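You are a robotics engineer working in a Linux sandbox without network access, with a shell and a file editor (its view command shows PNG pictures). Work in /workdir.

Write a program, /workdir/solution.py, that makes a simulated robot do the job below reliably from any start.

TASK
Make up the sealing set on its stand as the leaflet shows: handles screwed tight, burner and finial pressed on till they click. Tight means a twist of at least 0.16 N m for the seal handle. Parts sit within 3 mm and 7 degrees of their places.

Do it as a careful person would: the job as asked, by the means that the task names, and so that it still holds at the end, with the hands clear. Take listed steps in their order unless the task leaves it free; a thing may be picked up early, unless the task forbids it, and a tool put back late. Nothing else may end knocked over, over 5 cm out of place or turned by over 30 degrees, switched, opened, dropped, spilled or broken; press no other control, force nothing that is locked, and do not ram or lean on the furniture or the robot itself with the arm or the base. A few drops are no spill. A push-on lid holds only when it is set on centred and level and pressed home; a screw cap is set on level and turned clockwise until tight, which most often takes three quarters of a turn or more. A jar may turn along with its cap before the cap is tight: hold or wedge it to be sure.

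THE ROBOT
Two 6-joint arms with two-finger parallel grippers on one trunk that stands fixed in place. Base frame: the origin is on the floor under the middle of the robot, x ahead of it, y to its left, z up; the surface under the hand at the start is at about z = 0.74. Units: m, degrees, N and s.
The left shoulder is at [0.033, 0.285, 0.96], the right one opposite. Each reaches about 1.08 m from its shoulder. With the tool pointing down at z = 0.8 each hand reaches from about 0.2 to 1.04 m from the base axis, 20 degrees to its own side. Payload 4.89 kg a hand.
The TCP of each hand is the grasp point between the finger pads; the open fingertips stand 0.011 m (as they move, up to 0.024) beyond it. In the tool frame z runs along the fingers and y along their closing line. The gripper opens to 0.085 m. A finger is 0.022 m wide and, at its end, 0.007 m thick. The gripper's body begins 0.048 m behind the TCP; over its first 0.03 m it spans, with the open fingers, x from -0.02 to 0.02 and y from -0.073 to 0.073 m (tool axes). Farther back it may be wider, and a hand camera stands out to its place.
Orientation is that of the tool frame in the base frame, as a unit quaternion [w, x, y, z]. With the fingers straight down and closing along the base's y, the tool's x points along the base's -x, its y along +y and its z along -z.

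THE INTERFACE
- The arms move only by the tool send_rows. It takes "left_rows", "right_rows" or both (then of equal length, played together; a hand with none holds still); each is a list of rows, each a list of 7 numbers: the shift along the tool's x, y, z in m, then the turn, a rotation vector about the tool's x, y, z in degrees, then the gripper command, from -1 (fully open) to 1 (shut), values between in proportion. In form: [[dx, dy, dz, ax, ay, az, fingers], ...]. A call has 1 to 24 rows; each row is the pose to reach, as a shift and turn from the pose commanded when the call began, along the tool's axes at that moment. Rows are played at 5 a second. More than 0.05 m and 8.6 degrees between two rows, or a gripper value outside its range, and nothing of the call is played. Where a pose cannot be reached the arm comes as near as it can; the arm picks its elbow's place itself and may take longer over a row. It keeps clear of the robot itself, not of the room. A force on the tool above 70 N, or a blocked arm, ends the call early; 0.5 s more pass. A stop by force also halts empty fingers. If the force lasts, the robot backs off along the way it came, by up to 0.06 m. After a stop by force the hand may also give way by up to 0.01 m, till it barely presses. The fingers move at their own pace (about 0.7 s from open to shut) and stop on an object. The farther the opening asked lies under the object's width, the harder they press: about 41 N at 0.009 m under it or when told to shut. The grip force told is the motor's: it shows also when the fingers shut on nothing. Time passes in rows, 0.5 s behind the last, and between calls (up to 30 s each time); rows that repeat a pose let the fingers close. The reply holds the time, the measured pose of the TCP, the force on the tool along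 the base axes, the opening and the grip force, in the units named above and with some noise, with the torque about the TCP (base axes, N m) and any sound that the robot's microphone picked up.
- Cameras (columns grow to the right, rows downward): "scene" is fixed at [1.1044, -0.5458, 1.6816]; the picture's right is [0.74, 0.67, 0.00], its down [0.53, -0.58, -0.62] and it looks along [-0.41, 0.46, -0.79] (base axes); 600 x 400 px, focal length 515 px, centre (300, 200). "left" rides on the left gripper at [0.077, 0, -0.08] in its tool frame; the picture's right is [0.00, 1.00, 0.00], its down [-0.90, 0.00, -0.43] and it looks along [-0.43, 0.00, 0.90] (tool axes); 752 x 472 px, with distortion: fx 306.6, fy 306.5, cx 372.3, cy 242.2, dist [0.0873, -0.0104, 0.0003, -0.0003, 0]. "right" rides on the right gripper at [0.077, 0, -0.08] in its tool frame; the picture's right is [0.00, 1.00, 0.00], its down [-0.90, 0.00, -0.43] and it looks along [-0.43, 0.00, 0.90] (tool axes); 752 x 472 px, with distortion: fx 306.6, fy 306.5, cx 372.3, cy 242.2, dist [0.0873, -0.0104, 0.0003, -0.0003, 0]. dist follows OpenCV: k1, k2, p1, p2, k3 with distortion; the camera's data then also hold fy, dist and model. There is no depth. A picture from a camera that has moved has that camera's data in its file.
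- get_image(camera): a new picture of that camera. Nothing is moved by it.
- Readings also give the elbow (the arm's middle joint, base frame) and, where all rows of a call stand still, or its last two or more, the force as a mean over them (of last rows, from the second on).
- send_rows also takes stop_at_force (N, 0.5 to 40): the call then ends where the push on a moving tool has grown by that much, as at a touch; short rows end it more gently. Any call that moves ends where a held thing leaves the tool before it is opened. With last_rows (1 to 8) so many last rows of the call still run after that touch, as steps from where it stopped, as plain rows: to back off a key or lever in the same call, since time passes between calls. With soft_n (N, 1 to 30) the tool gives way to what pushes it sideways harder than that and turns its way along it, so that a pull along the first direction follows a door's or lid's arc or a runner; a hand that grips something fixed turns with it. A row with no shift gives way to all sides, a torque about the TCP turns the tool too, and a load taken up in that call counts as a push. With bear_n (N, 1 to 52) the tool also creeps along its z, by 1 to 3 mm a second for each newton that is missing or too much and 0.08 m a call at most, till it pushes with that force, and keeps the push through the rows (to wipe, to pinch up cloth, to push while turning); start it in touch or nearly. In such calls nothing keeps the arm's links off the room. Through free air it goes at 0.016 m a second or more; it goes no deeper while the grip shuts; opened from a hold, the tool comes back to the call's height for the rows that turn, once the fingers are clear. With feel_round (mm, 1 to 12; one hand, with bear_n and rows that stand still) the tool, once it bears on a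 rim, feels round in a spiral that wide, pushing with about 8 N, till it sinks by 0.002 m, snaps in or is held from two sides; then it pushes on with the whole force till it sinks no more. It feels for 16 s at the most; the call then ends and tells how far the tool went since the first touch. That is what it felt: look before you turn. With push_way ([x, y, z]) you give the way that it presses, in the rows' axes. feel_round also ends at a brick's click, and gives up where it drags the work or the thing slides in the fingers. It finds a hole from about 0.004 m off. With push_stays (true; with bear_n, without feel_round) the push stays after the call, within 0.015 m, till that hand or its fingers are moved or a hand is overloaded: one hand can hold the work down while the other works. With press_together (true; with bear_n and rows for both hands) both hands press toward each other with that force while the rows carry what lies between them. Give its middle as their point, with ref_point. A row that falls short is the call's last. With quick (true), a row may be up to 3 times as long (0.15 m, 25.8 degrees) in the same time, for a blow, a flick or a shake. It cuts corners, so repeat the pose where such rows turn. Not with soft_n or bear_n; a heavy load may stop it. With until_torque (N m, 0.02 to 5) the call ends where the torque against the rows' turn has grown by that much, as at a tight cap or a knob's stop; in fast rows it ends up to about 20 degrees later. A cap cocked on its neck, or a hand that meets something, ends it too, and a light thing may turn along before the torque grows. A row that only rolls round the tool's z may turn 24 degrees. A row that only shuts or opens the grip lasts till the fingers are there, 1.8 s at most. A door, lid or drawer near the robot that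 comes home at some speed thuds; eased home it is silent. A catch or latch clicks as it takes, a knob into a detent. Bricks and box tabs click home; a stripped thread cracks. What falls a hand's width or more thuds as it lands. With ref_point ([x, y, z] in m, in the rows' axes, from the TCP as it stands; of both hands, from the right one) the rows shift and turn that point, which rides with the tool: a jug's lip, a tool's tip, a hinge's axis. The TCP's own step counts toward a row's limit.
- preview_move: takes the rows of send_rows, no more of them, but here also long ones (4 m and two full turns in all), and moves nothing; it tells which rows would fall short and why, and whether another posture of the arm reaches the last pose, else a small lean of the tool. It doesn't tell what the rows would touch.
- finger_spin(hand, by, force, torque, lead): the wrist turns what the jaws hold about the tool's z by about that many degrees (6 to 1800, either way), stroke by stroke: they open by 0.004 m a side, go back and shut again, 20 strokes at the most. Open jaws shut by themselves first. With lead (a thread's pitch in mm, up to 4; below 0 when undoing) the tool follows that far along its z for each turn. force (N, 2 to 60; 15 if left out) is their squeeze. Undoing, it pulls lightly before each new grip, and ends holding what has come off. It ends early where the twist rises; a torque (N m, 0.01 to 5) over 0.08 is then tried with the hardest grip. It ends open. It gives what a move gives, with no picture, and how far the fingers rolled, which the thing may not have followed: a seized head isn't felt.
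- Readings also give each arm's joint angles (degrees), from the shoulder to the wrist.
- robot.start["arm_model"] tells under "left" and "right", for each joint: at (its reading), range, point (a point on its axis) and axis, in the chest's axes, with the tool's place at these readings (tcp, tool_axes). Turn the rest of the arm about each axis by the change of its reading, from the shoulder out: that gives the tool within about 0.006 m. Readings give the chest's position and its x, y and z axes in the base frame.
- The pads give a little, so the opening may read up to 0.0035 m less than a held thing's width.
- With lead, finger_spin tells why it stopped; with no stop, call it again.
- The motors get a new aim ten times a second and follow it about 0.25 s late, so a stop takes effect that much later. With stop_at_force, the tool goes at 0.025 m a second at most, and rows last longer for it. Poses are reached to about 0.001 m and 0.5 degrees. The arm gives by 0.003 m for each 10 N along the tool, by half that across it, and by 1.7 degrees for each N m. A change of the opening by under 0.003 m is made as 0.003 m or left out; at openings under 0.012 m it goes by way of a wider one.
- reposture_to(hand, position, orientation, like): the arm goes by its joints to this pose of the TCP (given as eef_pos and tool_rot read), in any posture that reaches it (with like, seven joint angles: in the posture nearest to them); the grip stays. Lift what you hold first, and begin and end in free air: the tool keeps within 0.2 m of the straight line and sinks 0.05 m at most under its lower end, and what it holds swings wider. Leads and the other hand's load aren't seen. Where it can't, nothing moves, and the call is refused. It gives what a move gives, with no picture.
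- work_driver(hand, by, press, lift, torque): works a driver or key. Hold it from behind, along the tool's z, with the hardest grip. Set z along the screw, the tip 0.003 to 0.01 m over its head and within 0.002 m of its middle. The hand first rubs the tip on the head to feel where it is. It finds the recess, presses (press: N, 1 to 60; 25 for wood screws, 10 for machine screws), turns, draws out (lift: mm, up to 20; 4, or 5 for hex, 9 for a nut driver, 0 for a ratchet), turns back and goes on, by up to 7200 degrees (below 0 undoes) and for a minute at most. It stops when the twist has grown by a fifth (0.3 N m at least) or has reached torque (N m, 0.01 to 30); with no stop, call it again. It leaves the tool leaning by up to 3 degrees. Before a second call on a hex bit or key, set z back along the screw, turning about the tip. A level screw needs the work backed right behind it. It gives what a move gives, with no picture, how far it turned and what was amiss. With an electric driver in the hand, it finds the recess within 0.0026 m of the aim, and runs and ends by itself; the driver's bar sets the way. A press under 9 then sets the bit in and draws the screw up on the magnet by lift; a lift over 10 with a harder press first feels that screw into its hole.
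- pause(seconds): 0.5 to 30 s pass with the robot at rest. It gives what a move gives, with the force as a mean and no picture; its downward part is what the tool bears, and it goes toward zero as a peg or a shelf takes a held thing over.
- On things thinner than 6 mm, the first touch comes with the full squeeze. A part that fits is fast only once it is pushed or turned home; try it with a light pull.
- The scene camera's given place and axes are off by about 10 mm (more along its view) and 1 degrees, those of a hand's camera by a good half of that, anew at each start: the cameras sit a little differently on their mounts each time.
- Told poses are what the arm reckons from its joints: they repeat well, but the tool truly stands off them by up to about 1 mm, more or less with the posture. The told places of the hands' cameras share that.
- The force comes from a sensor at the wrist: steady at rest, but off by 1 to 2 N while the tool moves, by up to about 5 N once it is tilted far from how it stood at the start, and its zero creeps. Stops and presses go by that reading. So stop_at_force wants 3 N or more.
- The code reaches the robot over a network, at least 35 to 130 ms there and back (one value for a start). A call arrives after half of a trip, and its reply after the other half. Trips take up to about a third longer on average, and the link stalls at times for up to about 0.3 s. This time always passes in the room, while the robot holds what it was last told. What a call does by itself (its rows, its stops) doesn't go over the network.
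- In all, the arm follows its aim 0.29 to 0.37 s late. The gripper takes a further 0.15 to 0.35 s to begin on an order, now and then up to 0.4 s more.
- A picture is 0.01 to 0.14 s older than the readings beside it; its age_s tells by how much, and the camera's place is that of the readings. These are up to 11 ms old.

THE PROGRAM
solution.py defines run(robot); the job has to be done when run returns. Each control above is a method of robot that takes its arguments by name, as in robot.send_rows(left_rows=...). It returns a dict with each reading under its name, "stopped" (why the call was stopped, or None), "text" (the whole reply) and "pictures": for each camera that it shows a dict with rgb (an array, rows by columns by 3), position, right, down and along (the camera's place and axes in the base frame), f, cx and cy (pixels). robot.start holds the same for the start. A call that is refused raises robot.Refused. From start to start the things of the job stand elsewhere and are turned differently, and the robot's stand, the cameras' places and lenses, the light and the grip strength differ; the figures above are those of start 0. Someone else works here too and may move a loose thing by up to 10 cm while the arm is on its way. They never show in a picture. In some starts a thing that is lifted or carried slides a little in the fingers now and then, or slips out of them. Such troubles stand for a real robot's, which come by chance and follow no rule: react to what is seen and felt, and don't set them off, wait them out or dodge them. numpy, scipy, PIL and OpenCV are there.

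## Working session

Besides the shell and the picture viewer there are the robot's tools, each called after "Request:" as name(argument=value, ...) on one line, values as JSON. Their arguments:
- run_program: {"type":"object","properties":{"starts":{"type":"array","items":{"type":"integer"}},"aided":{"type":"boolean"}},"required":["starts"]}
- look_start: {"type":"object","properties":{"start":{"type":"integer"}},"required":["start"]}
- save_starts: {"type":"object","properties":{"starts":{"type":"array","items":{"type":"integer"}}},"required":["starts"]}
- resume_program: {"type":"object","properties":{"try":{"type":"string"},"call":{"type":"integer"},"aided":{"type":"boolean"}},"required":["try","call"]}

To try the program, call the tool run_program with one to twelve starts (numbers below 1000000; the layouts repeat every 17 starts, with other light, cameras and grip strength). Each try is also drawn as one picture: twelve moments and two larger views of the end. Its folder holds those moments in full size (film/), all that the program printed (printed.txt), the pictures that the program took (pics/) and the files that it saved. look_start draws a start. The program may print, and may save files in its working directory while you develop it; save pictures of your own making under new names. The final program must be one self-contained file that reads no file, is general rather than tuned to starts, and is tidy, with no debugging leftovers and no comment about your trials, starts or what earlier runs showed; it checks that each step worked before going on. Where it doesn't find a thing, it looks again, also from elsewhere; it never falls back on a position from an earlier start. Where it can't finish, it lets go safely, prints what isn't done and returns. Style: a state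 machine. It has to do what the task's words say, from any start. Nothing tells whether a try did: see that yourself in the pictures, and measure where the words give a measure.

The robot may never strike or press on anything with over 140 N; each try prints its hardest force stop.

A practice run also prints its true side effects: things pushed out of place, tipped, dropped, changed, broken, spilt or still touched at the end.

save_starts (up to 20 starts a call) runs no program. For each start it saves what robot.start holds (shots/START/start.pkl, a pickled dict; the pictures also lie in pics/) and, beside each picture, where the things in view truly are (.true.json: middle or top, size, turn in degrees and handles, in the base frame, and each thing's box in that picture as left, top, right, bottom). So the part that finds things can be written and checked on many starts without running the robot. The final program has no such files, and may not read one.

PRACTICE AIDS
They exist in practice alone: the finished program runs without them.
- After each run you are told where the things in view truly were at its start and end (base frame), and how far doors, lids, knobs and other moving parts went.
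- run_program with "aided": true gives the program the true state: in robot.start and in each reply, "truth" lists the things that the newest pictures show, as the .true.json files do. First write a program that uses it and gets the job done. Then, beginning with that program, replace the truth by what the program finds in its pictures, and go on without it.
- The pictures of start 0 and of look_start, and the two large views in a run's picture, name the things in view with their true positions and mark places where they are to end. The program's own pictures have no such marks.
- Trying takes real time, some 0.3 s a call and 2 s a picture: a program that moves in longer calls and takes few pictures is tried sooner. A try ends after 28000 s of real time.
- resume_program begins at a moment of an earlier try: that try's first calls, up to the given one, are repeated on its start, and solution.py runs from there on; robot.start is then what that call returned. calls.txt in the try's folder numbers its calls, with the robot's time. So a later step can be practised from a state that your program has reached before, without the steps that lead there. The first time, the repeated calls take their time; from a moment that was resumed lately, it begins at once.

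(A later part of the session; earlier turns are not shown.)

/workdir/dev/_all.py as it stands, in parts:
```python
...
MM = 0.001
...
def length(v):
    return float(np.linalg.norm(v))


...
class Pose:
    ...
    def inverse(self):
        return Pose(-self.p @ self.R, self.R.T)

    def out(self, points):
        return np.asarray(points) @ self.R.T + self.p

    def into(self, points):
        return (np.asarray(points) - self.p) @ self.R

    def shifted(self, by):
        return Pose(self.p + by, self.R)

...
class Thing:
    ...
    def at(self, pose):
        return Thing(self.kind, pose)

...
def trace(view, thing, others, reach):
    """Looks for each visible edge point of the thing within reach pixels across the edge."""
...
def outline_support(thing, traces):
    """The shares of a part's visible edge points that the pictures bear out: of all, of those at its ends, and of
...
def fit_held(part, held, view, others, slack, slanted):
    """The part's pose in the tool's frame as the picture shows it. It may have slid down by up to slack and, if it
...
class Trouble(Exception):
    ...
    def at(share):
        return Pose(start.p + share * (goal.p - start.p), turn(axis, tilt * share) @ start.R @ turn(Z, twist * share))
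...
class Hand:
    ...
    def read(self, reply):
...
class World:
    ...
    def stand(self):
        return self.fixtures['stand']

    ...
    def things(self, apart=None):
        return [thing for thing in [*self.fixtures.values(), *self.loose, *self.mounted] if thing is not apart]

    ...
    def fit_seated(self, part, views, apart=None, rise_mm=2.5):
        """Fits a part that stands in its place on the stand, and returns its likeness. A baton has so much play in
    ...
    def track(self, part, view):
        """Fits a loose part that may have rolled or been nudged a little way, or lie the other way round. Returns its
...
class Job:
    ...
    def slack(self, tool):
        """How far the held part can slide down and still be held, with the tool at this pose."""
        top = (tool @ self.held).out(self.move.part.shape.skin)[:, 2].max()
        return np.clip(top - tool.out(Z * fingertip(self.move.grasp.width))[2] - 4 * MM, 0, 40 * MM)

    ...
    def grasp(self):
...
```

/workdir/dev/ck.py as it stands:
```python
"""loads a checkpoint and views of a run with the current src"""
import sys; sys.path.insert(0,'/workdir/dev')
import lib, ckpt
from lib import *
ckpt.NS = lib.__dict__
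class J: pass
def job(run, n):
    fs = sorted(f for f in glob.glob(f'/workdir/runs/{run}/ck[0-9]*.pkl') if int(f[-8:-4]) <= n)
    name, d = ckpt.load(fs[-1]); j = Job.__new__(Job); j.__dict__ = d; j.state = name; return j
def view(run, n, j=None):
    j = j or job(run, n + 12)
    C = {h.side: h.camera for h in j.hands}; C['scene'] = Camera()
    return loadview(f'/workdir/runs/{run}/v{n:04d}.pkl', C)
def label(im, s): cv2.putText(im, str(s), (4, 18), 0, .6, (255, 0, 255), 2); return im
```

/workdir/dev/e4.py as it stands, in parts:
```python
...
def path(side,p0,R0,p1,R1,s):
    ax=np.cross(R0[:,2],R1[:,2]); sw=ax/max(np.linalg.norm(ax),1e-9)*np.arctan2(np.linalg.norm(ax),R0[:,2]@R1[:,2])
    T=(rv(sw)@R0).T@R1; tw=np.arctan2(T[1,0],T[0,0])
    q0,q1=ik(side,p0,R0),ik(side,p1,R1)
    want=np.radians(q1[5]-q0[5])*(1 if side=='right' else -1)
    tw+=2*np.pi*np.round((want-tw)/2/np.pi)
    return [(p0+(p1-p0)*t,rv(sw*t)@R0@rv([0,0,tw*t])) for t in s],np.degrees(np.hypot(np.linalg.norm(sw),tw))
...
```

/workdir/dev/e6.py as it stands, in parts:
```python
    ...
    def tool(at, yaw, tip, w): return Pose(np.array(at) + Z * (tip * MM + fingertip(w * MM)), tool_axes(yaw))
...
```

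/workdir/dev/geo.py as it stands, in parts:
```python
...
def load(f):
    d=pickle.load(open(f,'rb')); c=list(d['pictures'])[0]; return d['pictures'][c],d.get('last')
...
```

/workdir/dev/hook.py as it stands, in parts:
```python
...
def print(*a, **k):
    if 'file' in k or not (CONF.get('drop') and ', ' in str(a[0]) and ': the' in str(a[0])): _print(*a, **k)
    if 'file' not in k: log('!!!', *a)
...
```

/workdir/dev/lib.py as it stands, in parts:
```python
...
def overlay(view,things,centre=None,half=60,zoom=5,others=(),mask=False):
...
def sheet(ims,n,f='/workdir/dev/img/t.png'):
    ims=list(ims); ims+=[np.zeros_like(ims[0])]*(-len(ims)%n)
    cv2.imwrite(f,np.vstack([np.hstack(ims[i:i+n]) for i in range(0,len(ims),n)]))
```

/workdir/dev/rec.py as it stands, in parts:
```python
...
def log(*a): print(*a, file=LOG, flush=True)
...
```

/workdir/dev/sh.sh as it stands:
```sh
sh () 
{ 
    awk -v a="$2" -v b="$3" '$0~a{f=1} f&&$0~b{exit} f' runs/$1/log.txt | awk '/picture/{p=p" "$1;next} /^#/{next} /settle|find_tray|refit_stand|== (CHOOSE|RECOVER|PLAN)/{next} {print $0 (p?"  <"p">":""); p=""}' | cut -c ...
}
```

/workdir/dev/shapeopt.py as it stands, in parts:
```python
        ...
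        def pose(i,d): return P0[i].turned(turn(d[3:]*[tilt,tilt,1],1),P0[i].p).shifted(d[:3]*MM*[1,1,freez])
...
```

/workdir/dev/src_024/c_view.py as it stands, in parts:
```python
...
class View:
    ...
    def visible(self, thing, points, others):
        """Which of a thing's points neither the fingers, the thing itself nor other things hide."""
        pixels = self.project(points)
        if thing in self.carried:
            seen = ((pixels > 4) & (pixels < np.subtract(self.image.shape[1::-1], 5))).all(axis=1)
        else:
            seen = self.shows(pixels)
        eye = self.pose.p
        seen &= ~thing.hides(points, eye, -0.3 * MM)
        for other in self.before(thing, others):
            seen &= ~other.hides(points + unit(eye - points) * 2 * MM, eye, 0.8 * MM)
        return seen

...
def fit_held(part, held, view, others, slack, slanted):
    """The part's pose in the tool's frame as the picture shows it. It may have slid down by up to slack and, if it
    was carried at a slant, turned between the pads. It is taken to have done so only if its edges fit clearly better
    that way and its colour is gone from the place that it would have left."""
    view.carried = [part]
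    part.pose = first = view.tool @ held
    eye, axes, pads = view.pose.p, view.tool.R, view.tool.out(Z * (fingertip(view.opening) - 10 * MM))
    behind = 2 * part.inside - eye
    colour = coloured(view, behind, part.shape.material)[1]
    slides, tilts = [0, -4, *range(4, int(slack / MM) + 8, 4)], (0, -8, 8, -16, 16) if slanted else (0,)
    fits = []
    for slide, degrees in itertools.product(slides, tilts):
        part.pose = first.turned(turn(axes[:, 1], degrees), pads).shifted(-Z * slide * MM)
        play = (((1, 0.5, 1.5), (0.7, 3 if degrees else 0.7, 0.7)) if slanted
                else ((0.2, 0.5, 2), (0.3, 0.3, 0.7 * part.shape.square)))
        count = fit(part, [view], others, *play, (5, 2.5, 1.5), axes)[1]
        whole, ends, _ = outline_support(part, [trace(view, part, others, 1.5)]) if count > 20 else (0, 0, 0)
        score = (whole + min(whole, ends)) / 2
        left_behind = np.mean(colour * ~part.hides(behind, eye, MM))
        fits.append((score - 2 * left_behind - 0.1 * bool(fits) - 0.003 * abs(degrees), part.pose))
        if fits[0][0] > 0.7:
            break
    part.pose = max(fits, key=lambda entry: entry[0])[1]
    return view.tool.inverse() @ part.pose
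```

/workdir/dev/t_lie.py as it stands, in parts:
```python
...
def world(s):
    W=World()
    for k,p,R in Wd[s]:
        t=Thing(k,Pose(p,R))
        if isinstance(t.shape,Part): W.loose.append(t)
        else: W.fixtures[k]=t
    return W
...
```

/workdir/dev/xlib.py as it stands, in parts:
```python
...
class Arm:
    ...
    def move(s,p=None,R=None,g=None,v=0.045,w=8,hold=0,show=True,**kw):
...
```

View /workdir/dev/img/t.png

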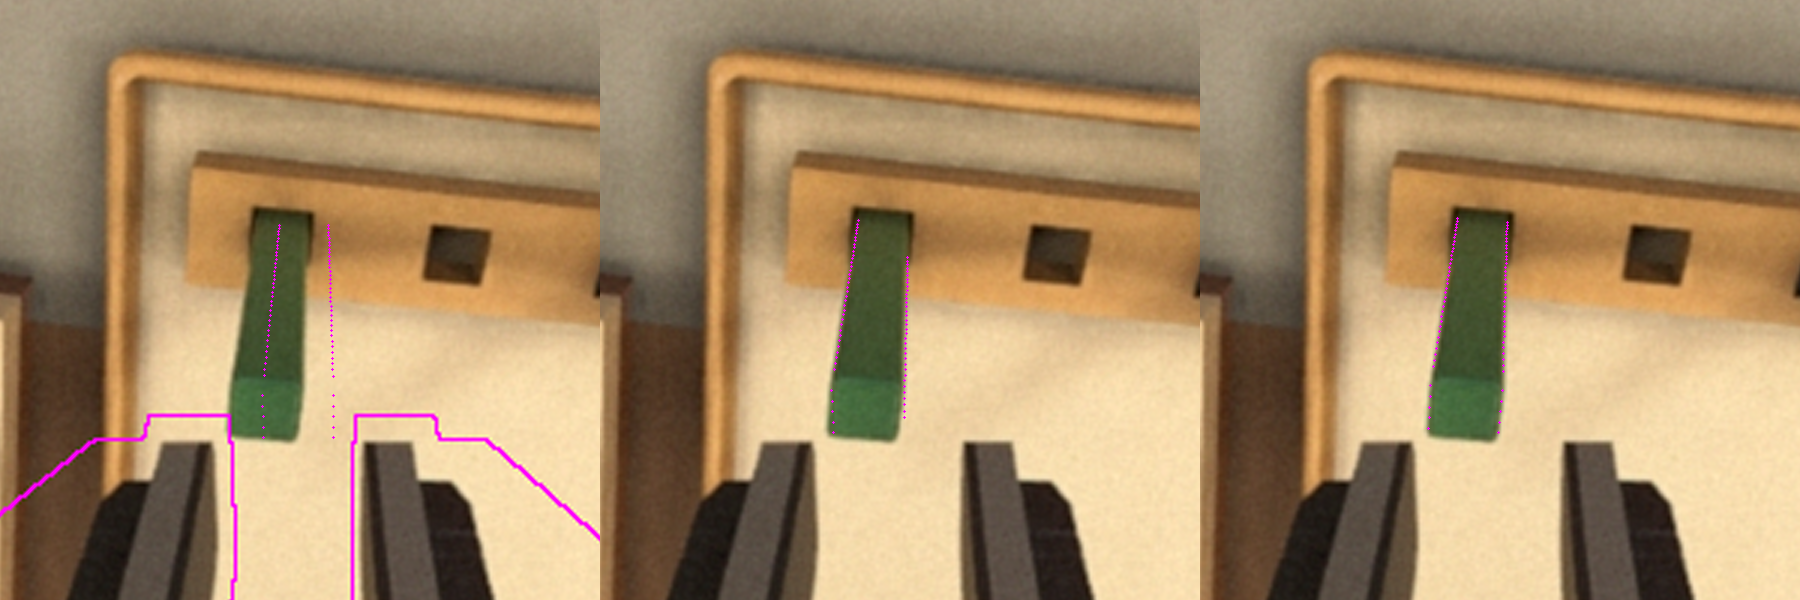

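```bash
cd /workdir/dev; nproc; sed -n 1,26p lib.py; cat t_sv.py; cat > t_all.py <<'E'
"""t_all.py TAG part nparts : track, fit_held, fit_seated on recorded runs -> /tmp/bench_TAG_part.pkl"""
from ck import *
import re
R=[]
for d in sorted(glob.glob('/workdir/runs/02[1-9]_*'))[int(sys.argv[2])::int(sys.argv[3])]:
    run=os.path.basename(d)
    if not os.path.exists(d+'/log.txt'): continue
    L=open(d+'/log.txt').read()
    for m in re.finditer(r'plan_step.*pick \[([^]]*)\].*\n== APPROACH \[([^]]*)\] after call (\d+)\n(?:#\d+ t=.*\n)*#(\d+) picture.*\n(?:   .*\n)*(.*)\n((?:#.*\n)*)(.*)',L):
        pick,name,n0,n=np.array(m[1].split(),float)*MM,m[2],int(m[3]),int(m[4])
        if 'a' not in os.environ.get('WHAT','ahs'): break
        if os.environ.get('BOX') and not ('die' in name or 'baton' in name): continue
        j=job(run,n0); w=j.world; v=view(run,n,j)
        c=[p for p in w.loose if p.kind.split()[-1] in name]
        if not c: continue
        p=min(c,key=lambda p:length(p.pose.p-pick))
        if length(p.pose.p-pick)>.002: continue
        a=p.middle; b=w.track(p,v); R.append(('a',run,n,p.kind.split()[-1],b,v.tool.R.T@(p.middle-a)*1000,'!!!' in m[5]+m[7]))
    for m in re.finditer(r'== GRASP.*\n(?:#.*\n)*== CARRY \[([^]]*)\] after call (\d+)\n(?:#\d+ t=.*\n)*#(\d+) picture.*\n(?:   .*\n)*== (?:INSERT|SET_DOWN).*\n((?:[# ].*\n)*)(.*)',L):
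        name,n0,n=m[1],int(m[2]),int(m[3])
        if 'h' not in os.environ.get('WHAT','ahs'): break
        if os.environ.get('BOX') and not ('die' in name or 'baton' in name): continue
        lo=re.findall(r'short (\S+) slid (\S+)',m[4])
        if not lo: continue
        j=job(run,n0); v=view(run,n,j); p=j.move.part; mv=j.move; o=j.world.things(p)
        sl=min(mv.pick.R[2,2],mv.goal.R[2,2])<.999
        h=fit_held(p,j.held,v,o,j.slack(mv.goal@j.held.inverse()),sl)
        slid=((mv.goal@h.inverse()).p[2]-(mv.goal@j.held.inverse()).p[2])*1000
        R.append(('h',run,n,p.kind.split()[-1],slid,float(lo[-1][0])+float(lo[-1][1]),sl,'!!!' in m[5],np.array(outline_support(p,[trace(v,p,o,1.5)]))))
    for m in re.finditer(r'== CHECK \[([^]]*)\] after call (\d+)\n#(\d+) picture.*\n(?:[# ].*\n)*(.*)',L):
        name,n0,n=m[1],int(m[2]),int(m[3])
        if 's' not in os.environ.get('WHAT','ahs'): break
        if os.environ.get('BOX') and not ('die' in name or 'baton' in name): continue
        j=job(run,n0); v=view(run,n,j); p=j.step.part
        if p is None: continue
        q=p.at(p.pose); like=j.world.fit_seated(q,[v],apart=p)
        R.append(('s',run,n,p.kind.split()[-1],like or 0,j.world.stand.pose.into(q.pose.p)*1000-[*j.step.place,j.step.home],'!!!' in m[4]))
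pickle.dump(R,open(f'/tmp/bench_{sys.argv[1]}_{sys.argv[2]}.pkl','wb'))
E
cat > t_rep.py <<'E'
import sys,glob,pickle,numpy as np
np.set_printoptions(precision=2,suppress=True)
R=sum([pickle.load(open(f,'rb')) for f in glob.glob(f'/tmp/bench_{sys.argv[1]}_*.pkl')],[])
for k in sorted({r[3] for r in R}):
    A=[r for r in R if r[0]=='a' and r[3]==k and not r[6]]; H=[r for r in R if r[0]=='h' and r[3]==k and not r[6]]; S=[r for r in R if r[0]=='s' and r[3]==k and not r[6]]
    if A: print(k,'track',len(A),'like',np.percentile([r[4] for r in A],[0,5,50]),'|dx|',np.percentile([abs(r[5][0]) for r in A],[50,90,100]))
    if H:
        e=np.array([r[4]-r[5] for r in H]); m=np.median(e); print(k,'held',len(H),'bias %.1f'%m,'|err|',np.percentile(abs(e-m),[50,90]),'sup',np.median([r[8] for r in H],axis=0),[(r[1][:3]+r[1][9:],r[2],round(float(r[4]),1),round(r[5],1),'T'*r[7]) for r,x in zip(H,e) if abs(x-m)>1.8])
    if S: print(k,'seat',len(S),'like',np.percentile([r[4] for r in S],[0,5,50]),'dz',np.percentile([r[5][2] for r in S],[0,5,50,95,100]))
E
python lib.py; for k in 0 1; do OMP_NUM_THREADS=1 python t_all.py old $k 2 & done; wait; python t_rep.py old
```

```text
2
"""dev helper: loads src/*.py into one namespace"""
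import glob,pickle,json,os,time,sys
os.environ['OPENBLAS_NUM_THREADS']=os.environ['OMP_NUM_THREADS']='1'
exec(compile(''.join(open(f).read() for f in sorted(glob.glob('/workdir/src/*.py'))),'/workdir/dev/_all.py','exec'))
open('/workdir/dev/_all.py','w').write(''.join(open(f).read() for f in sorted(glob.glob('/workdir/src/*.py'))))
np.set_printoptions(precision=2,suppress=True,linewidth=200)
BLUR=[float(os.environ.get('BLUR',0))]
def cameras(c=None):
    C={'scene':Camera(),'left':Camera(),'right':Camera()}
    for k in (c or {}): C[k].mount,C[k].wood=c[k]
    return C
def loadview(f,C):
    d=pickle.load(open(f,'rb')); c=list(d['pictures'])[0]
    T=None
    if c!='scene':
        w,x,y,z=d['last'][c+'_tool_rot']; T=Pose(d['last'][c+'_eef_pos'],Rotation.from_quat([x,y,z,w]).as_matrix())
        if not hasattr(C[c],'tools'): C[c].tools=[] if 'start21' in f else [C[c].in_tool.inverse()]*20
    if BLUR[0]:
        im=255*cv2.GaussianBlur((d['pictures'][c]['rgb']/255.)**2.2,(0,0),BLUR[0])**(1/2.2)
        d['pictures'][c]['rgb']=np.clip(im+np.random.default_rng(1).normal(0,2,im.shape),0,255).round().astype(np.uint8)
    v=View(d['pictures'][c],C[c],T,d['last'].get(c+'_grip_width',OPEN)); v.name=f; v.side=c; v.last=d['last']; return v
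def truth(s):
    T={}
    for c in ['scene','left','right']:
        for t in json.load(open(f'/workdir/shots/{s}/pics/000_{c}.true.json'))['things']: T[(t['name'],tuple(t['centre']))]=t
    return list(T.values())
"""search on the recorded surveys"""
from ck import *
import re
for f in sorted(glob.glob(f'/workdir/runs/{sys.argv[1]}/log.txt'))[int(sys.argv[2])::2]:
    run=f.split('/')[-2]; L=open(f).read(); m=re.search(r'== CHOOSE \[\] after call (\d+)',L)
    j=job(run,int(m[1])); W=j.world; W.loose=[]; W.refuted=[]
    pics=[(int(n),c) for n,c in re.findall(r'#(\d+) picture (left|right)',L[:m.start()])][-16:]
    V={c:[view(run,n,j) for n,cc in pics if cc==c] for c in SIGN}
    for c in V: V[c][0].camera.wood=wood_colour(W.stand,V[c][1:5])
    A=(W.seal_tray.pose.p,V['right'][:1]+V['right'][5:]),(W.stand.pose.p,V['left'][1:5]),(W.fixtures['lamp tray'].pose.p,V['left'][:1]+V['left'][5:])
    t0=time.time(); W.search(*A)
    print(run,'%.0fs'%(time.time()-t0),len(W.loose),dict(W.missing()),[(p.kind,round(p.tilt)) for p in W.loose if p.tilt>1],flush=True)
baton track 155 like [0.43 0.84 0.94] |dx| [ 0.64  1.9  13.18]
baton held 136 bias -0.3 |err| [0.91 3.4 ] sup [0.82 0.95 0.82] [('02130', 402, -2.2, 0.5, ''), ('0221007', 440, 19.8, 0.3, ''), ('0221011', 458, -1.6, 0.9, ''), ('0221013', 423, 17.8, 1.8, ''), ('0231014', 749, -1.7, 0.5, ''), ('0241498', 399, 18.0, 0.6, ''), ('0241502', 403, 3.0, 0.5, ''), ('0241510', 404, 3.0, 0.0, ''), ('02129', 405, -1.7, 0.8, ''), ('02137', 390, 7.6, 1.6, ''), ('0221003', 402, 16.5, 0.0, ''), ('0221003', 421, 19.1, 0.1, ''), ('0221008', 582, -3.0, 0.5, ''), ('0221010', 392, 3.3, 0.3, ''), ('0221010', 410, 16.9, -0.2, ''), ('0221012', 425, -3.1, -0.4, ''), ('0221012', 445, 1.5, -0.3, ''), ('0221014', 449, 20.3, -0.6, ''), ('0231009', 484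, 16.9, -0.1, ''), ('0231009', 534, 19.1, 1.1, ''), ('0231012', 539, -2.1, 0.4, ''), ('0241496', 400, -2.7, 0.2, ''), ('0241496', 420, -4.0, 0.1, ''), ('0241496', 440, -3.9, -0.1, ''), ('0241499', 401, 6.4, 14.5, 'T'), ('0241504', 395, 3.7, -0.3, ''), ('0241509', 392, -1.5, 0.7, ''), ('0241511', 388, -0.7, 1.6, ''), ('0241511', 401, -0.7, 1.6, ''), ('0241511', 419, -2.3, 1.4, ''), ('0241511', 439, -2.2, 1.1, '')]
baton seat 140 like [0.54 0.74 0.9 ] dz [-1.05 -0.05  0.53  0.78  1.26]
burner track 38 like [0.52 0.59 0.75] |dx| [0.27 0.62 1.85]
burner held 35 bias 0.8 |err| [0.37 1.1 ] sup [0.82 0.76 0.69] []
burner seat 35 like [0.61 0.62 0.78] dz [0.02 0.31 1.4  2.19 2.38]
die track 114 like [0.48 0.71 0.9 ] |dx| [0.26 0.78 3.41]
die held 105 bias -0.0 |err| [0.33 0.96] sup [0.84 0.78 0.86] [('02139', 50, 2.9, -0.9, ''), ('0241505', 75, 0.3, 11.9, 'T')]
die seat 108 like [0.58 0.63 0.82] dz [-2.55 -0.87  0.19  0.78  1.38]
ferrule track 115 like [0.81 0.85 0.92] |dx| [0.23 0.52 0.85]
ferrule held 107 bias -0.2 |err| [0.25 0.75] sup [0.85 0.99 0.85] []
ferrule seat 108 like [0.77 0.81 0.91] dz [-1.36 -0.52  0.29  1.03  1.96]
finial track 42 like [0.59 0.71 0.78] |dx| [0.24 0.86 1.3 ]
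finial held 32 bias -0.2 |err| [0.46 0.89] sup [0.82 0.8  0.79] [('02139', 489, 0.3, -1.4, ''), ('0231011', 383, 0.2, 3.5, ''), ('0241506', 368, -0.5, 1.9, '')]
finial seat 34 like [0.03 0.08 0.36] dz [-1.67 -0.68  1.09  1.84  2.17]
handle track 174 like [0.5  0.62 0.87] |dx| [0.37 1.23 5.86]
handle held 109 bias -0.7 |err| [0.49 1.08] sup [0.87 0.9  0.85] [('0241505', 278, 13.3, 18.0, 'T'), ('0241508', 178, 17.0, 10.9, 'T'), ('0241508', 237, -0.1, -44.4, ''), ('0241508', 493, -1.2, -45.6, ''), ('0231009', 208, 0.8, -0.4, '')]
handle seat 106 like [0.62 0.75 0.92] dz [-0.81 -0.45  0.88  1.65  1.74]
lamp track 37 like [0.55 0.67 0.85] |dx| [0.34 0.97 1.47]
lamp held 34 bias -0.5 |err| [0.28 0.92] sup [0.7  0.71 0.65] []
lamp seat 35 like [0.66 0.69 0.79] dz [-1.02 -0.7   0.96  1.67  2.01]
snuffer track 40 like [0.58 0.72 0.82] |dx| [0.21 0.71 0.98]
snuffer held 36 bias -0.3 |err| [0.26 0.81] sup [0.83 0.98 0.83] [('0231014', 468, -1.5, 1.5, '')]
snuffer seat 35 like [0.89 0.9  0.97] dz [-0.06  0.08  0.64  1.81  1.88]
spool track 77 like [0.77 0.93 0.98] |dx| [0.28 0.73 5.  ]
spool held 68 bias -0.4 |err| [0.2  0.62] sup [0.83 0.96 0.83] []
spool seat 70 like [0.87 0.91 0.95] dz [-0.05  0.08  0.69  1.21  1.53]
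```

```bash
cd /workdir/dev && cat ed.py | head -12; sed -i 's/thing.hides(points, eye, -0.3 \* MM)/thing.hides(points, eye, -0.45 * MM)/' ../src/c_view.py && python lib.py; for k in 0 1; do OMP_NUM_THREADS=1 python t_all.py m45 $k 2 & done; wait; python t_rep.py m45; grep -h -A12 '== CHECK .finial' ../runs/02[1-4]_*/log.txt | grep 'fit_seated' | awk '{print $5}' | tr '\n' ' '
```

```text
def edit(f, *pairs):
    p = '/workdir/src/' + f; s = open(p).read()
    for a, b in zip(pairs[::2], pairs[1::2]):
        assert s.count(a) == 1, (s.count(a), a)
        s = s.replace(a, b)
    open(p, 'w').write(s)
def swap(f, start, end, new):
    p = '/workdir/src/' + f; s = open(p).read()
    assert s.count(start) == 1, (s.count(start), start)
    i = s.index(start); j = s.index(end, i + len(start)) if end else len(s)
    open(p, 'w').write(s[:i] + new + s[j:])
baton track 155 like [0.45 0.59 0.86] |dx| [ 0.45  1.28 13.32]
baton held 136 bias -0.4 |err| [0.62 2.88] sup [0.8 0.8 0.8] [('02130', 402, -2.7, 0.5, ''), ('0221004', 395, 2.6, 1.2, ''), ('0221011', 458, -2.1, 0.9, ''), ('0221013', 423, 17.6, 1.8, ''), ('0231004', 523, 15.7, 4.3, ''), ('0231011', 1075, -1.9, 0.4, ''), ('0241498', 399, 3.6, 0.6, ''), ('0241502', 403, 3.0, 0.5, ''), ('0241502', 434, 1.5, 0.1, ''), ('0241510', 390, 2.5, 1.1, ''), ('0241510', 404, 2.9, 0.0, ''), ('02129', 405, -1.5, 0.8, ''), ('0221003', 402, -3.6, 0.0, ''), ('0221005', 408, 7.1, 0.1, ''), ('0221005', 426, -3.9, 0.5, ''), ('0221010', 392, 3.6, 0.3, ''), ('0221012', 425, -3.1, -0.4, ''), ('0221012', 445, 1.5, -0.3, ''), ('0221014', 449, -3.0, -0.6, ''), ('0231005', 549, -3.4, -0.2, ''), ('0231012', 539, -2.1, 0.4, ''), ('0241496', 400, -3.3, 0.2, ''), ('0241496', 420, -4.7, 0.1, ''), ('0241499', 401, -0.4, 14.5, 'T'), ('0241506', 447, -4.5, 0.2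, ''), ('0241511', 439, -2.8, 1.1, '')]
baton seat 140 like [0.5  0.57 0.83] dz [-1.17 -0.43  0.69  1.79  2.25]
burner track 38 like [0.52 0.59 0.75] |dx| [0.27 0.62 1.85]
burner held 35 bias 0.8 |err| [0.38 1.09] sup [0.82 0.76 0.68] []
burner seat 35 like [0.59 0.62 0.76] dz [0.02 0.33 1.4  2.2  2.38]
die track 114 like [0.66 0.71 0.88] |dx| [0.26 0.81 3.23]
die held 105 bias -0.4 |err| [0.32 1.02] sup [0.84 0.87 0.87] [('02139', 50, 0.9, -0.9, ''), ('0241505', 75, 0.3, 11.9, 'T')]
die seat 108 like [0.42 0.6  0.76] dz [-2.38 -0.39  0.55  1.36  1.8 ]
ferrule track 115 like [0.81 0.85 0.92] |dx| [0.23 0.52 0.85]
ferrule held 107 bias -0.2 |err| [0.25 0.75] sup [0.85 0.99 0.85] []
ferrule seat 108 like [0.77 0.81 0.91] dz [-1.36 -0.52  0.29  1.03  1.96]
finial track 42 like [0.59 0.71 0.78] |dx| [0.24 0.86 1.3 ]
finial held 32 bias -0.2 |err| [0.46 0.89] sup [0.82 0.8  0.79] [('02139', 489, 0.3, -1.4, ''), ('0231011', 383, 0.2, 3.5, ''), ('0241506', 368, -0.5, 1.9, '')]
finial seat 34 like [0.03 0.08 0.36] dz [-1.67 -0.68  1.09  1.84  2.17]
handle track 174 like [0.5  0.63 0.87] |dx| [0.37 1.23 5.86]
handle held 109 bias -0.7 |err| [0.49 1.08] sup [0.87 0.9  0.85] [('0241505', 278, 13.3, 18.0, 'T'), ('0241508', 178, 16.5, 10.9, 'T'), ('0241508', 237, -0.1, -44.4, ''), ('0241508', 493, -1.1, -45.6, ''), ('0231009', 208, 0.8, -0.4, '')]
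handle seat 106 like [0.62 0.75 0.91] dz [-0.81 -0.45  0.89  1.65  1.74]
lamp track 37 like [0.55 0.67 0.85] |dx| [0.34 0.97 1.47]
lamp held 34 bias -0.5 |err| [0.29 0.8 ] sup [0.72 0.71 0.65] []
lamp seat 35 like [0.66 0.69 0.79] dz [-1.02 -0.7   0.96  1.67  2.01]
snuffer track 40 like [0.58 0.72 0.82] |dx| [0.21 0.71 0.98]
snuffer held 36 bias -0.3 |err| [0.26 0.81] sup [0.83 0.98 0.83] [('0231014', 468, -1.5, 1.5, '')]
snuffer seat 35 like [0.89 0.9  0.97] dz [-0.06  0.08  0.64  1.81  1.88]
spool track 77 like [0.77 0.93 0.98] |dx| [0.28 0.73 5.  ]
spool held 68 bias -0.4 |err| [0.2  0.62] sup [0.83 0.96 0.83] []
spool seat 70 like [0.87 0.91 0.95] dz [-0.05  0.08  0.69  1.21  1.53]
0.43 0.42 0.31 0.65 0.57 0.65 0.04 0.74 0.27 0.76 0.24 0.71 0.62 0.42 0.39 0.64 0.19 0.74 0.35 0.74 0.37 0.69 0.39 0.88 0.25 0.67 0.6 0.03 0.85 0.28 0.78 0.22 0.78 0.35 0.69 0.18 0.82 0.37 0.79 0.59 0.27 0.76 0.1 0.76 0.38 0.71 0.42 0.41 0.37 0.74 0.28 0.85 0.32 0.75 0.29 0.82 0.56 
```

```bash
cd /workdir/dev && cat > t_x3.py <<'E'
from ck import *
ims=[]
for a in sys.argv[1:]:
    r,n=a.split(':'); run=r[:3]+'_start'+r[3:]; n=int(n)
    j=job(run,n-1); v=view(run,n,j); p=j.move.part; o=j.world.things(p); v.carried=[p]
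    p.pose=v.tool@j.held; c=p.pose.out(Z*p.shape.height*.65)
    f=lambda:label(overlay(v,[p],c,125,3)[:,240:-240].copy(),a)
    ims.append(f())
    h=fit_held(p,j.held,v,o,j.slack(j.move.goal@j.held.inverse()),False)
    print(a,j.state,(h.out(p.shape.middle)-j.held.out(p.shape.middle))*1000,np.array(outline_support(p,[trace(v,p,o,1.5)])),j.held.p*1000)
    ims.append(f())
sheet(ims,6)
E
python t_x3.py 0221013:423 0241496:420 0241506:447 0221005:408 0221010:392 0241502:403
```

```text
0221013:423 carry [-0.06 -0.07 17.64] [0.82 0.44 0.82] [-0.57  0.   56.6 ]
0241496:420 carry [-0.01 -0.07 -4.71] [0.83 0.95 0.83] [ 0.26  0.   56.8 ]
0241506:447 carry [-0.05  0.05 -4.47] [0.7  0.58 0.7 ] [ 0.04  0.   56.1 ]
0221005:408 carry [ 0.   -0.01  7.1 ] [0.8  0.72 0.8 ] [-0.07  0.   56.3 ]
0221010:392 carry [-0.01  0.05  3.63] [0.82 0.63 0.82] [ 0.12  0.   56.2 ]
0241502:403 carry [0.05 0.22 3.04] [0.88 0.96 0.88] [-2.97  0.   51.8 ]
```

View /workdir/dev/img/t.png

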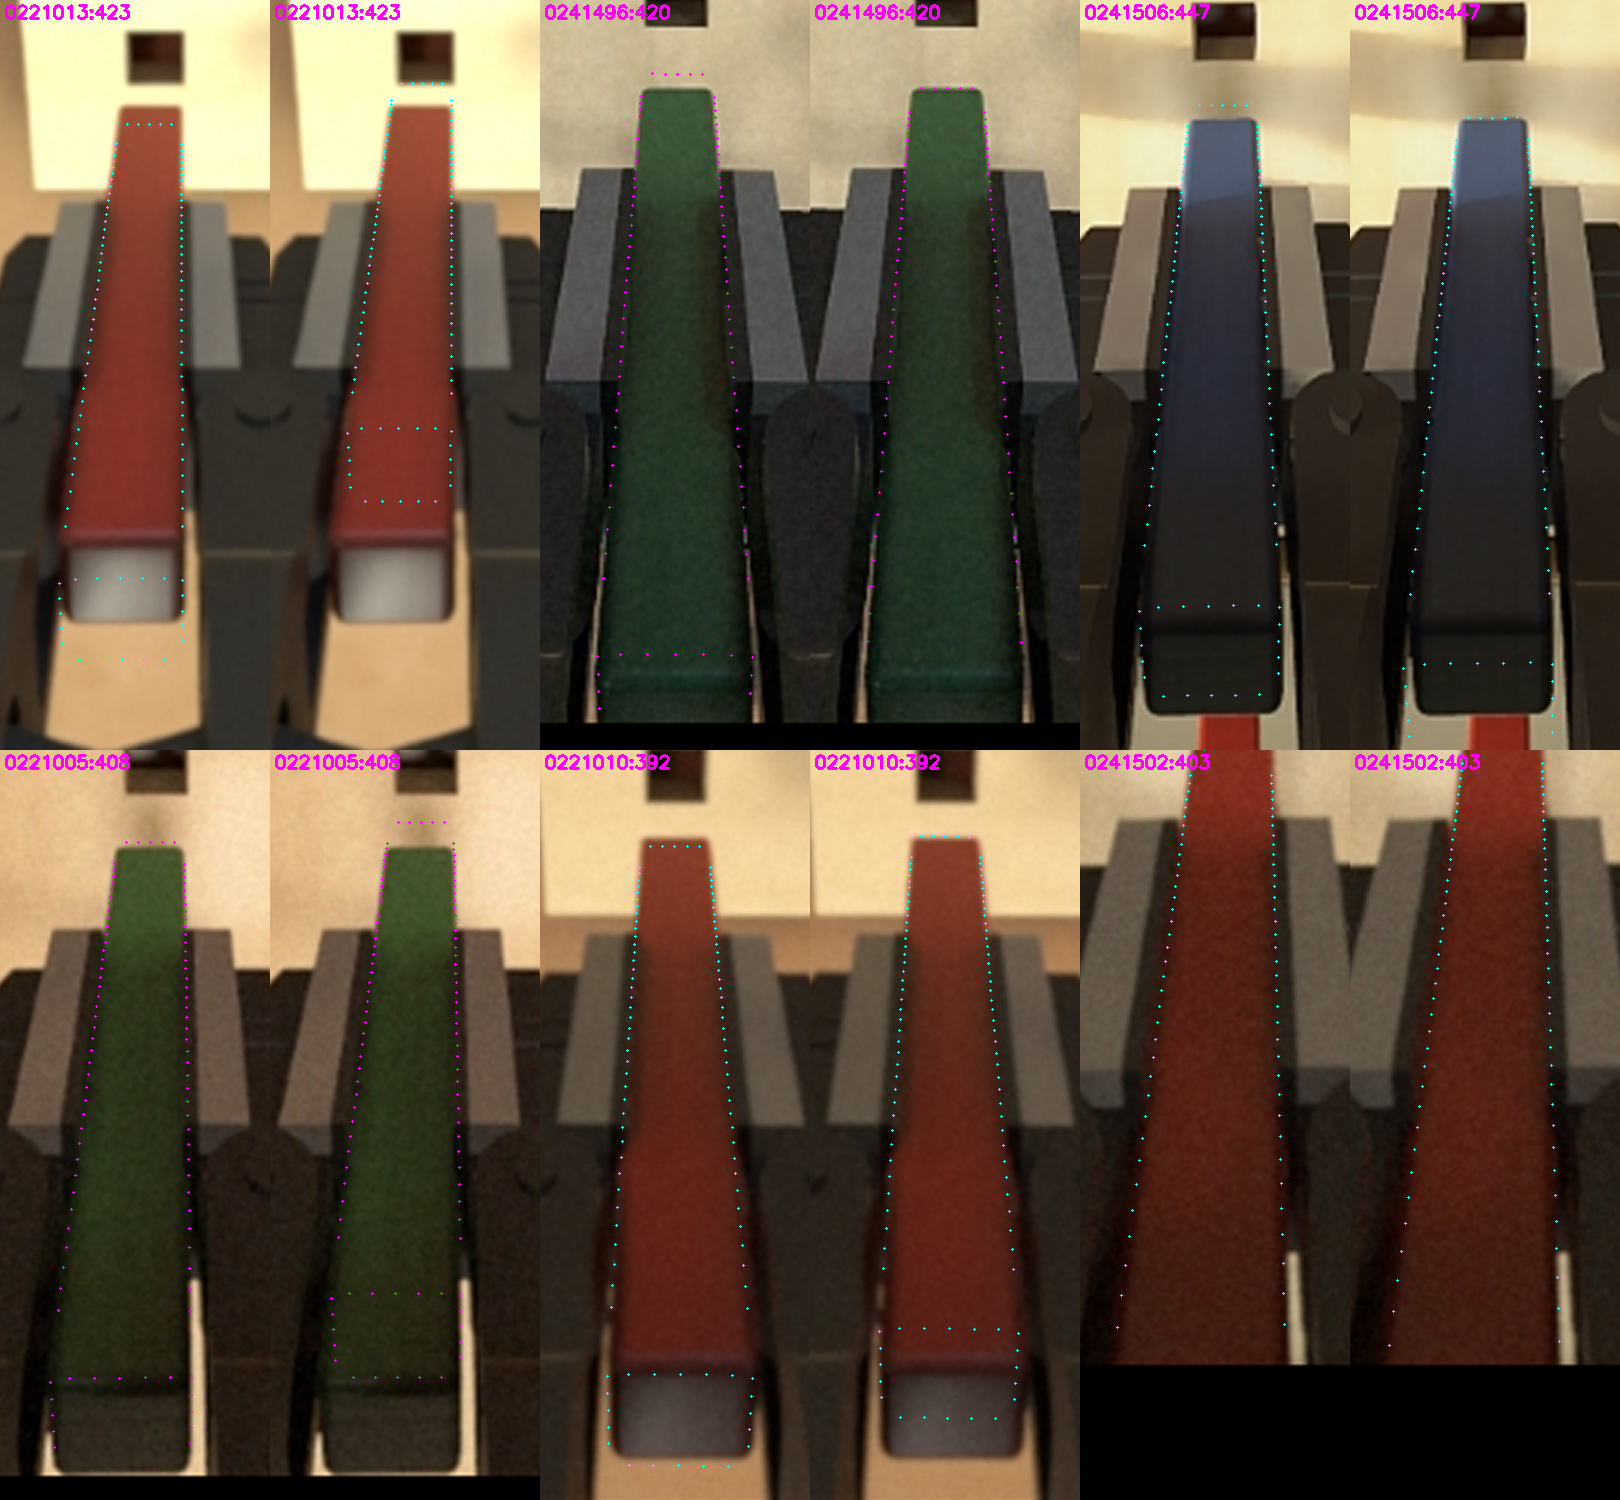

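```bash
cd /workdir/dev && python - <<'E'
s=open('t_all.py').read()
s=s.replace("""        sl=min(mv.pick""","""        na=int(re.findall(r'#(\\d+) picture',L[:m.start()])[-1]); old=p.pose; a=p.middle; p.pose=mv.pick; j.world.track(p,view(run,na,j))
        j.held=j.held.shifted((p.middle-a)@(old@mv.grasp.tool).R*[1,0,1])
        sl=min(mv.pick""")
open('t_all.py','w').write(s)
E
cat > b.sh <<'E'
#!/bin/bash
cd /workdir/dev; python lib.py; rm -f /tmp/bench_$1_*; for k in 0 1; do python t_all.py $1 $k 2 & done; wait; python t_rep.py $1
E
chmod +x b.sh; BOX=1 WHAT=h ./b.sh m45b; sed -i 's/else ((0.2, 0.5, 2), (0.3/else ((0.5, 0.5, 2), (0.3/' ../src/c_view.py;  WHAT=h ./b.sh x5
```

```text
baton held 136 bias -0.4 |err| [0.41 1.27] sup [0.81 0.92 0.81] [('0221013', 423, 11.1, 1.8, ''), ('0231007', 519, 6.8, 0.2, ''), ('02137', 390, 3.4, 1.6, ''), ('0241499', 401, 0.2, 14.5, 'T')]
die held 105 bias -0.3 |err| [0.37 1.07] sup [0.85 0.86 0.86] [('02139', 50, 0.9, -0.9, ''), ('0241505', 75, 0.2, 11.9, 'T')]
baton held 136 bias -0.5 |err| [0.39 1.11] sup [0.81 0.9  0.81] [('0241499', 401, 0.0, 14.5, 'T'), ('0241511', 419, -1.7, 1.4, ''), ('0221011', 458, -1.8, 0.9, ''), ('0221013', 423, 11.1, 1.8, ''), ('0231004', 523, 11.3, 4.3, ''), ('0231007', 519, 12.7, 0.2, '')]
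burner held 35 bias 0.6 |err| [0.42 1.16] sup [0.81 0.76 0.71] []
die held 105 bias -0.3 |err| [0.28 0.8 ] sup [0.85 0.86 0.88] [('0241505', 75, 0.2, 11.9, 'T')]
ferrule held 107 bias -0.3 |err| [0.21 0.59] sup [0.85 0.99 0.85] []
finial held 32 bias -0.1 |err| [0.47 1.16] sup [0.82 0.82 0.77] [('0241506', 368, -0.5, 1.9, ''), ('0231011', 383, 7.1, 3.5, '')]
handle held 109 bias -0.8 |err| [0.43 1.14] sup [0.88 0.91 0.84] [('0231009', 208, 1.9, -0.4, ''), ('0241505', 278, 13.2, 18.0, 'T'), ('0241508', 178, 13.0, 10.9, 'T'), ('0241508', 237, 0.0, -44.4, ''), ('0241508', 493, -1.3, -45.6, '')]
lamp held 34 bias -0.7 |err| [0.19 0.64] sup [0.73 0.73 0.66] []
snuffer held 36 bias -0.4 |err| [0.32 0.78] sup [0.83 0.98 0.83] [('0231014', 468, -1.3, 1.5, '')]
spool held 68 bias -0.5 |err| [0.19 0.48] sup [0.84 0.96 0.84] []
```

```bash
cd /workdir && sed -i 's/else ((0.5, 0.5, 2), (0.3/else ((0.2, 0.5, 2), (0.3/' src/c_view.py; . dev/sh.sh; W=130 sh 024_start1505 'CHECK .die 2' 'APPROACH .ferrule 1' | head -32;  grep -E '^#(7[0-9]|80|81) ' runs/024_start1505/log.txt | sed "s/'push_way': [^}]*//" | cut -c1-200; grep -E '^#(27[3-9]|28[0-3]) ' runs/024_start1505/log.txt | sed "s/'push_way': [^}]*//" | cut -c1-200; for r in 1510 1511; do grep -B7 '!!! ferrule.*shut to' runs/024_start$r/log.txt | cut -c1-160; done
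```

```text
== CHECK [die 2] after call 66
   fit_seated 0.0s: die like 0.74 d=[-0.07  0.24  1.16] at [-36.08  45.24  15.16]  < #67>
   plan_step 11.3s: left cost 11.1 pitch 30 tip [ 3.  0. 37.] open 16.6 final True pick [ 874.29 -141.31  745.  ] tilt 0.0 az 0 ya
== APPROACH [die 3] after call 67
== GRASP [die 3] after call 69  < #69>
== CARRY [die 3] after call 73
   fit_held 0.1s: d=[-0.   -0.37  0.35] turn=[ 0.16  0.02 -1.27] sup=(0.6711034178733826, 121)  < #75>
== INSERT [die 3] after call 75
   lower_to 0.0s: short 13.1 slid 0.3
   is_caught 0.0s: False
   lower_to 0.0s: short 12.6 slid 0.3
   is_caught 0.0s: False
   lower_to 0.0s: short 11.6 slid 0.3
   is_caught 0.0s: False
!!! die 3, INSERT: the part does not go in
== CARRY [die 3] after call 92
   fit_held 0.1s: d=[-0.   -0.23 -0.24] turn=[-0.01  0.01  0.06] sup=(0.45888736844062805, 121)  < #94>
== INSERT [die 3] after call 94
   lower_to 0.0s: short 12.1 slid 0.1
   is_caught 0.0s: False
   lower_to 0.0s: short 11.3 slid 0.1
   is_caught 0.0s: False
   lower_to 0.0s: short 11.0 slid 0.1
   is_caught 0.0s: False
!!! die 3, INSERT: the part does not go in
   plan_aside 0.5s: left cost 2.5 pitch 30 tip [ 3.  0. 37.] open 16.6 final False pick [ 874.29 -141.31  745.  ] tilt 0.0 az 0 ya
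== CARRY [die 3] after call 111
   fit_held 0.1s: d=[-0.01 -0.22 -1.23] turn=[ 0.02  0.   -0.19] sup=(0.4226842224597931, 120)  < #113>
== SET_DOWN [die 3] after call 113
   lower_to 0.0s: short -2.0 slid -1.0
== FIND [die 3] after call 118
   fit_seated 0.0s: die like 0.0 d=[ 0.15 -0.06 -6.98] at [26.15 44.94  7.02]  < #120 #122 #124>
#70 t=160.7 send_r l 2 q p=[ 867.6 -113.7  836.7] F=[1.8, -0.1, 0.3] T=[0.01, 0.22, -0.13] w=16.3/0.0
#71 t=163.0 send_r l 8 {'stop_at_force': 5} p=[ 872.6 -132.   802.9] F=[2.0, 0.8, 0.5] T=[-0.07, 0.25, -0.16] w=16.3/0.0
#72 t=164.5 send_r l 1 {} p=[ 872.6 -132.   803. ] F=[1.5, 0.6, 0.4] T=[-0.05, 0.23, -0.14] w=7.8/42.9
#73 t=166.3 send_r l 5 q p=[ 872.9 -132.4  823.5] F=[1.9, -0.2, -1.0] T=[0.07, 0.23, -0.16] w=7.8/42.5
#74 t=169.8 send_r l 13 q p=[809.7 178.3 851.1] F=[0.6, 0.7, -1.7] T=[-0.05, 0.09, -0.04] w=7.8/42.9
#75 picture left
#76 t=171.4 send_r l 3 q p=[809.1 178.6 838.9] F=[0.6, 1.2, -1.4] T=[-0.11, 0.12, -0.07] w=7.8/42.7
#77 t=173.5 send_r l 10 {'stop_at_force': 4} p=[809.7 178.3 825.4] F=[1.6, 1.0, 0.6] T=[-0.17, 0.23, -0.1] w=7.8/43.0 stopped in row 7 (left hand): the force on the tool changed by as much as was aske
#78 t=175.0 send_r l 4 {} p=[809.4 181.1 826.3] F=[1.5, 1.3, -0.2] T=[-0.08, 0.24, -0.08] w=7.8/42.8
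#79 t=176.7 send_r l 4 {} p=[809.1 175.9 826.3] F=[0.8, 1.6, -0.6] T=[-0.23, 0.05, -0.12] w=7.8/43.1
#80 t=178.2 send_r l 4 {} p=[809.2 178.9 826.1] F=[0.7, 0.2, -0.8] T=[-0.08, 0.07, -0.06] w=7.8/42.6
#81 t=195.6 send_r l 4 {'bear_n': 10, 'feel_round': 3, } p=[810.  181.6 824.9] F=[-1.0, -2.2, 7.6] T=[-0.13, 0.09, -0.08] w=7.0/42.6 the left tool went since the first touch: [0.0008, 0.0027, -0.0011]
#273 t=688.7 send_r l 2 q p=[572.2 114.1 850.9] F=[2.0, 0.0, -0.7] T=[0.03, 0.29, 0.01] w=35.2/0.0
#274 t=691.2 send_r l 9 {'stop_at_force': 5} p=[571.4 114.2 808.7] F=[1.2, -0.6, -1.1] T=[0.12, 0.18, 0.0] w=35.2/0.0
#275 t=692.6 send_r l 1 {} p=[571.4 114.2 808.9] F=[1.5, -0.4, -1.0] T=[0.1, 0.2, 0.0] w=27.8/42.9
#276 t=694.3 send_r l 5 q p=[571.2 114.  829. ] F=[0.8, 0.8, 0.2] T=[-0.08, 0.12, -0.03] w=26.6/1.1
#277 t=699.4 send_r l 21 q p=[758.6 179.9 896.8] F=[0.4, 0.1, -0.4] T=[0.03, 0.06, 0.0] w=26.6/42.8
#278 picture left
#279 t=701.2 send_r l 2 q p=[757.1 181.7 895.4] F=[1.0, -0.8, -0.5] T=[0.15, 0.14, 0.0] w=26.6/43.0
#280 t=703.0 send_r l 6 {'stop_at_force': 4} p=[757.4 181.6 886.1] F=[0.5, -0.4, -0.4] T=[0.06, 0.01, 0.01] w=26.6/42.5 stopped in row 6 (left hand): the force on the tool changed by as much as was as
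#281 t=711.5 send_r l 4 {'bear_n': 10, 'feel_round': 3, } p=[759.6 179.4 891.4] F=[-0.2, 0.3, 0.0] T=[-0.01, 0.04, -0.01] w=0.0/30.9 the left tool went since the first touch: [0.002, -0.0019, 0.0086] 
#282 t=712.5 send_r l 5 {'stop_at_force': 4} p=[760.4 179.1 891.5] F=[1.2, -0.2, 0.2] T=[0.06, 0.17, 0.0] w=0.0/31.1 stopped in row 2 (left hand): the force on the tool changed by as much as was asked
#283 t=713.7 send_r l 2 {} p=[760.5 179.1 891.7] F=[1.2, -0.2, 0.1] T=[0.06, 0.16, 0.0] w=0.0/31.4
   settle 0.0s: handle like 0.78 d=[ 0.1  -0.05  0.  ] tilt 0
   settle 0.0s: handle like 0.54 d=[ 0.16 -0.17  0.  ] tilt 0
   settle 0.0s: handle like 0.63 d=[0.05 0.43 0.  ] tilt 0
== GRASP [ferrule 1] after call 88
#89 t=180.1 send_r r 2 q p=[ 746.8 -333.2  838.3] F=[-0.1, -0.9, 0.6] T=[0.11, 0.02, 0.0] w=30.4/0.1
#90 t=183.6 send_r r 14 {'stop_at_force': 5} p=[ 747.3 -333.2  773.5] F=[0.1, -0.6, 1.0] T=[0.09, 0.03, 0.01] w=30.4/0.0
#91 t=184.9 send_r r 1 {} p=[ 747.3 -333.2  773.5] F=[0.1, -0.8, 1.0] T=[0.11, 0.05, 0.01] w=0.0/31.3
!!! ferrule 1, GRASP: the fingers shut to 0 mm, not on the part
   settle 0.0s: ferrule like 0.97 d=[ 1.06 -0.46  0.  ] tilt 180
   settle 0.0s: ferrule like 0.97 d=[ 0. -0.  0.] tilt 0
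   settle 0.0s: handle like None d=[0. 0. 0.] tilt 86
== GRASP [ferrule 3] after call 109
#110 t=224.8 send_r r 2 q p=[ 811.7 -269.6  838.7] F=[-0.3, -0.5, 0.2] T=[0.04, -0.04, 0.01] w=29.6/0.1
#111 t=228.4 send_r r 14 {'stop_at_force': 5} p=[ 811.1 -269.1  773.6] F=[-0.1, -0.7, 0.6] T=[0.09, -0.03, 0.01] w=29.6/0.0
#112 t=230.0 send_r r 1 {} p=[ 811.1 -269.2  773.6] F=[-0.1, -0.5, 0.8] T=[0.07, -0.03, 0.02] w=0.0/35.4
!!! ferrule 3, GRASP: the fingers shut to 0 mm, not on the part
```

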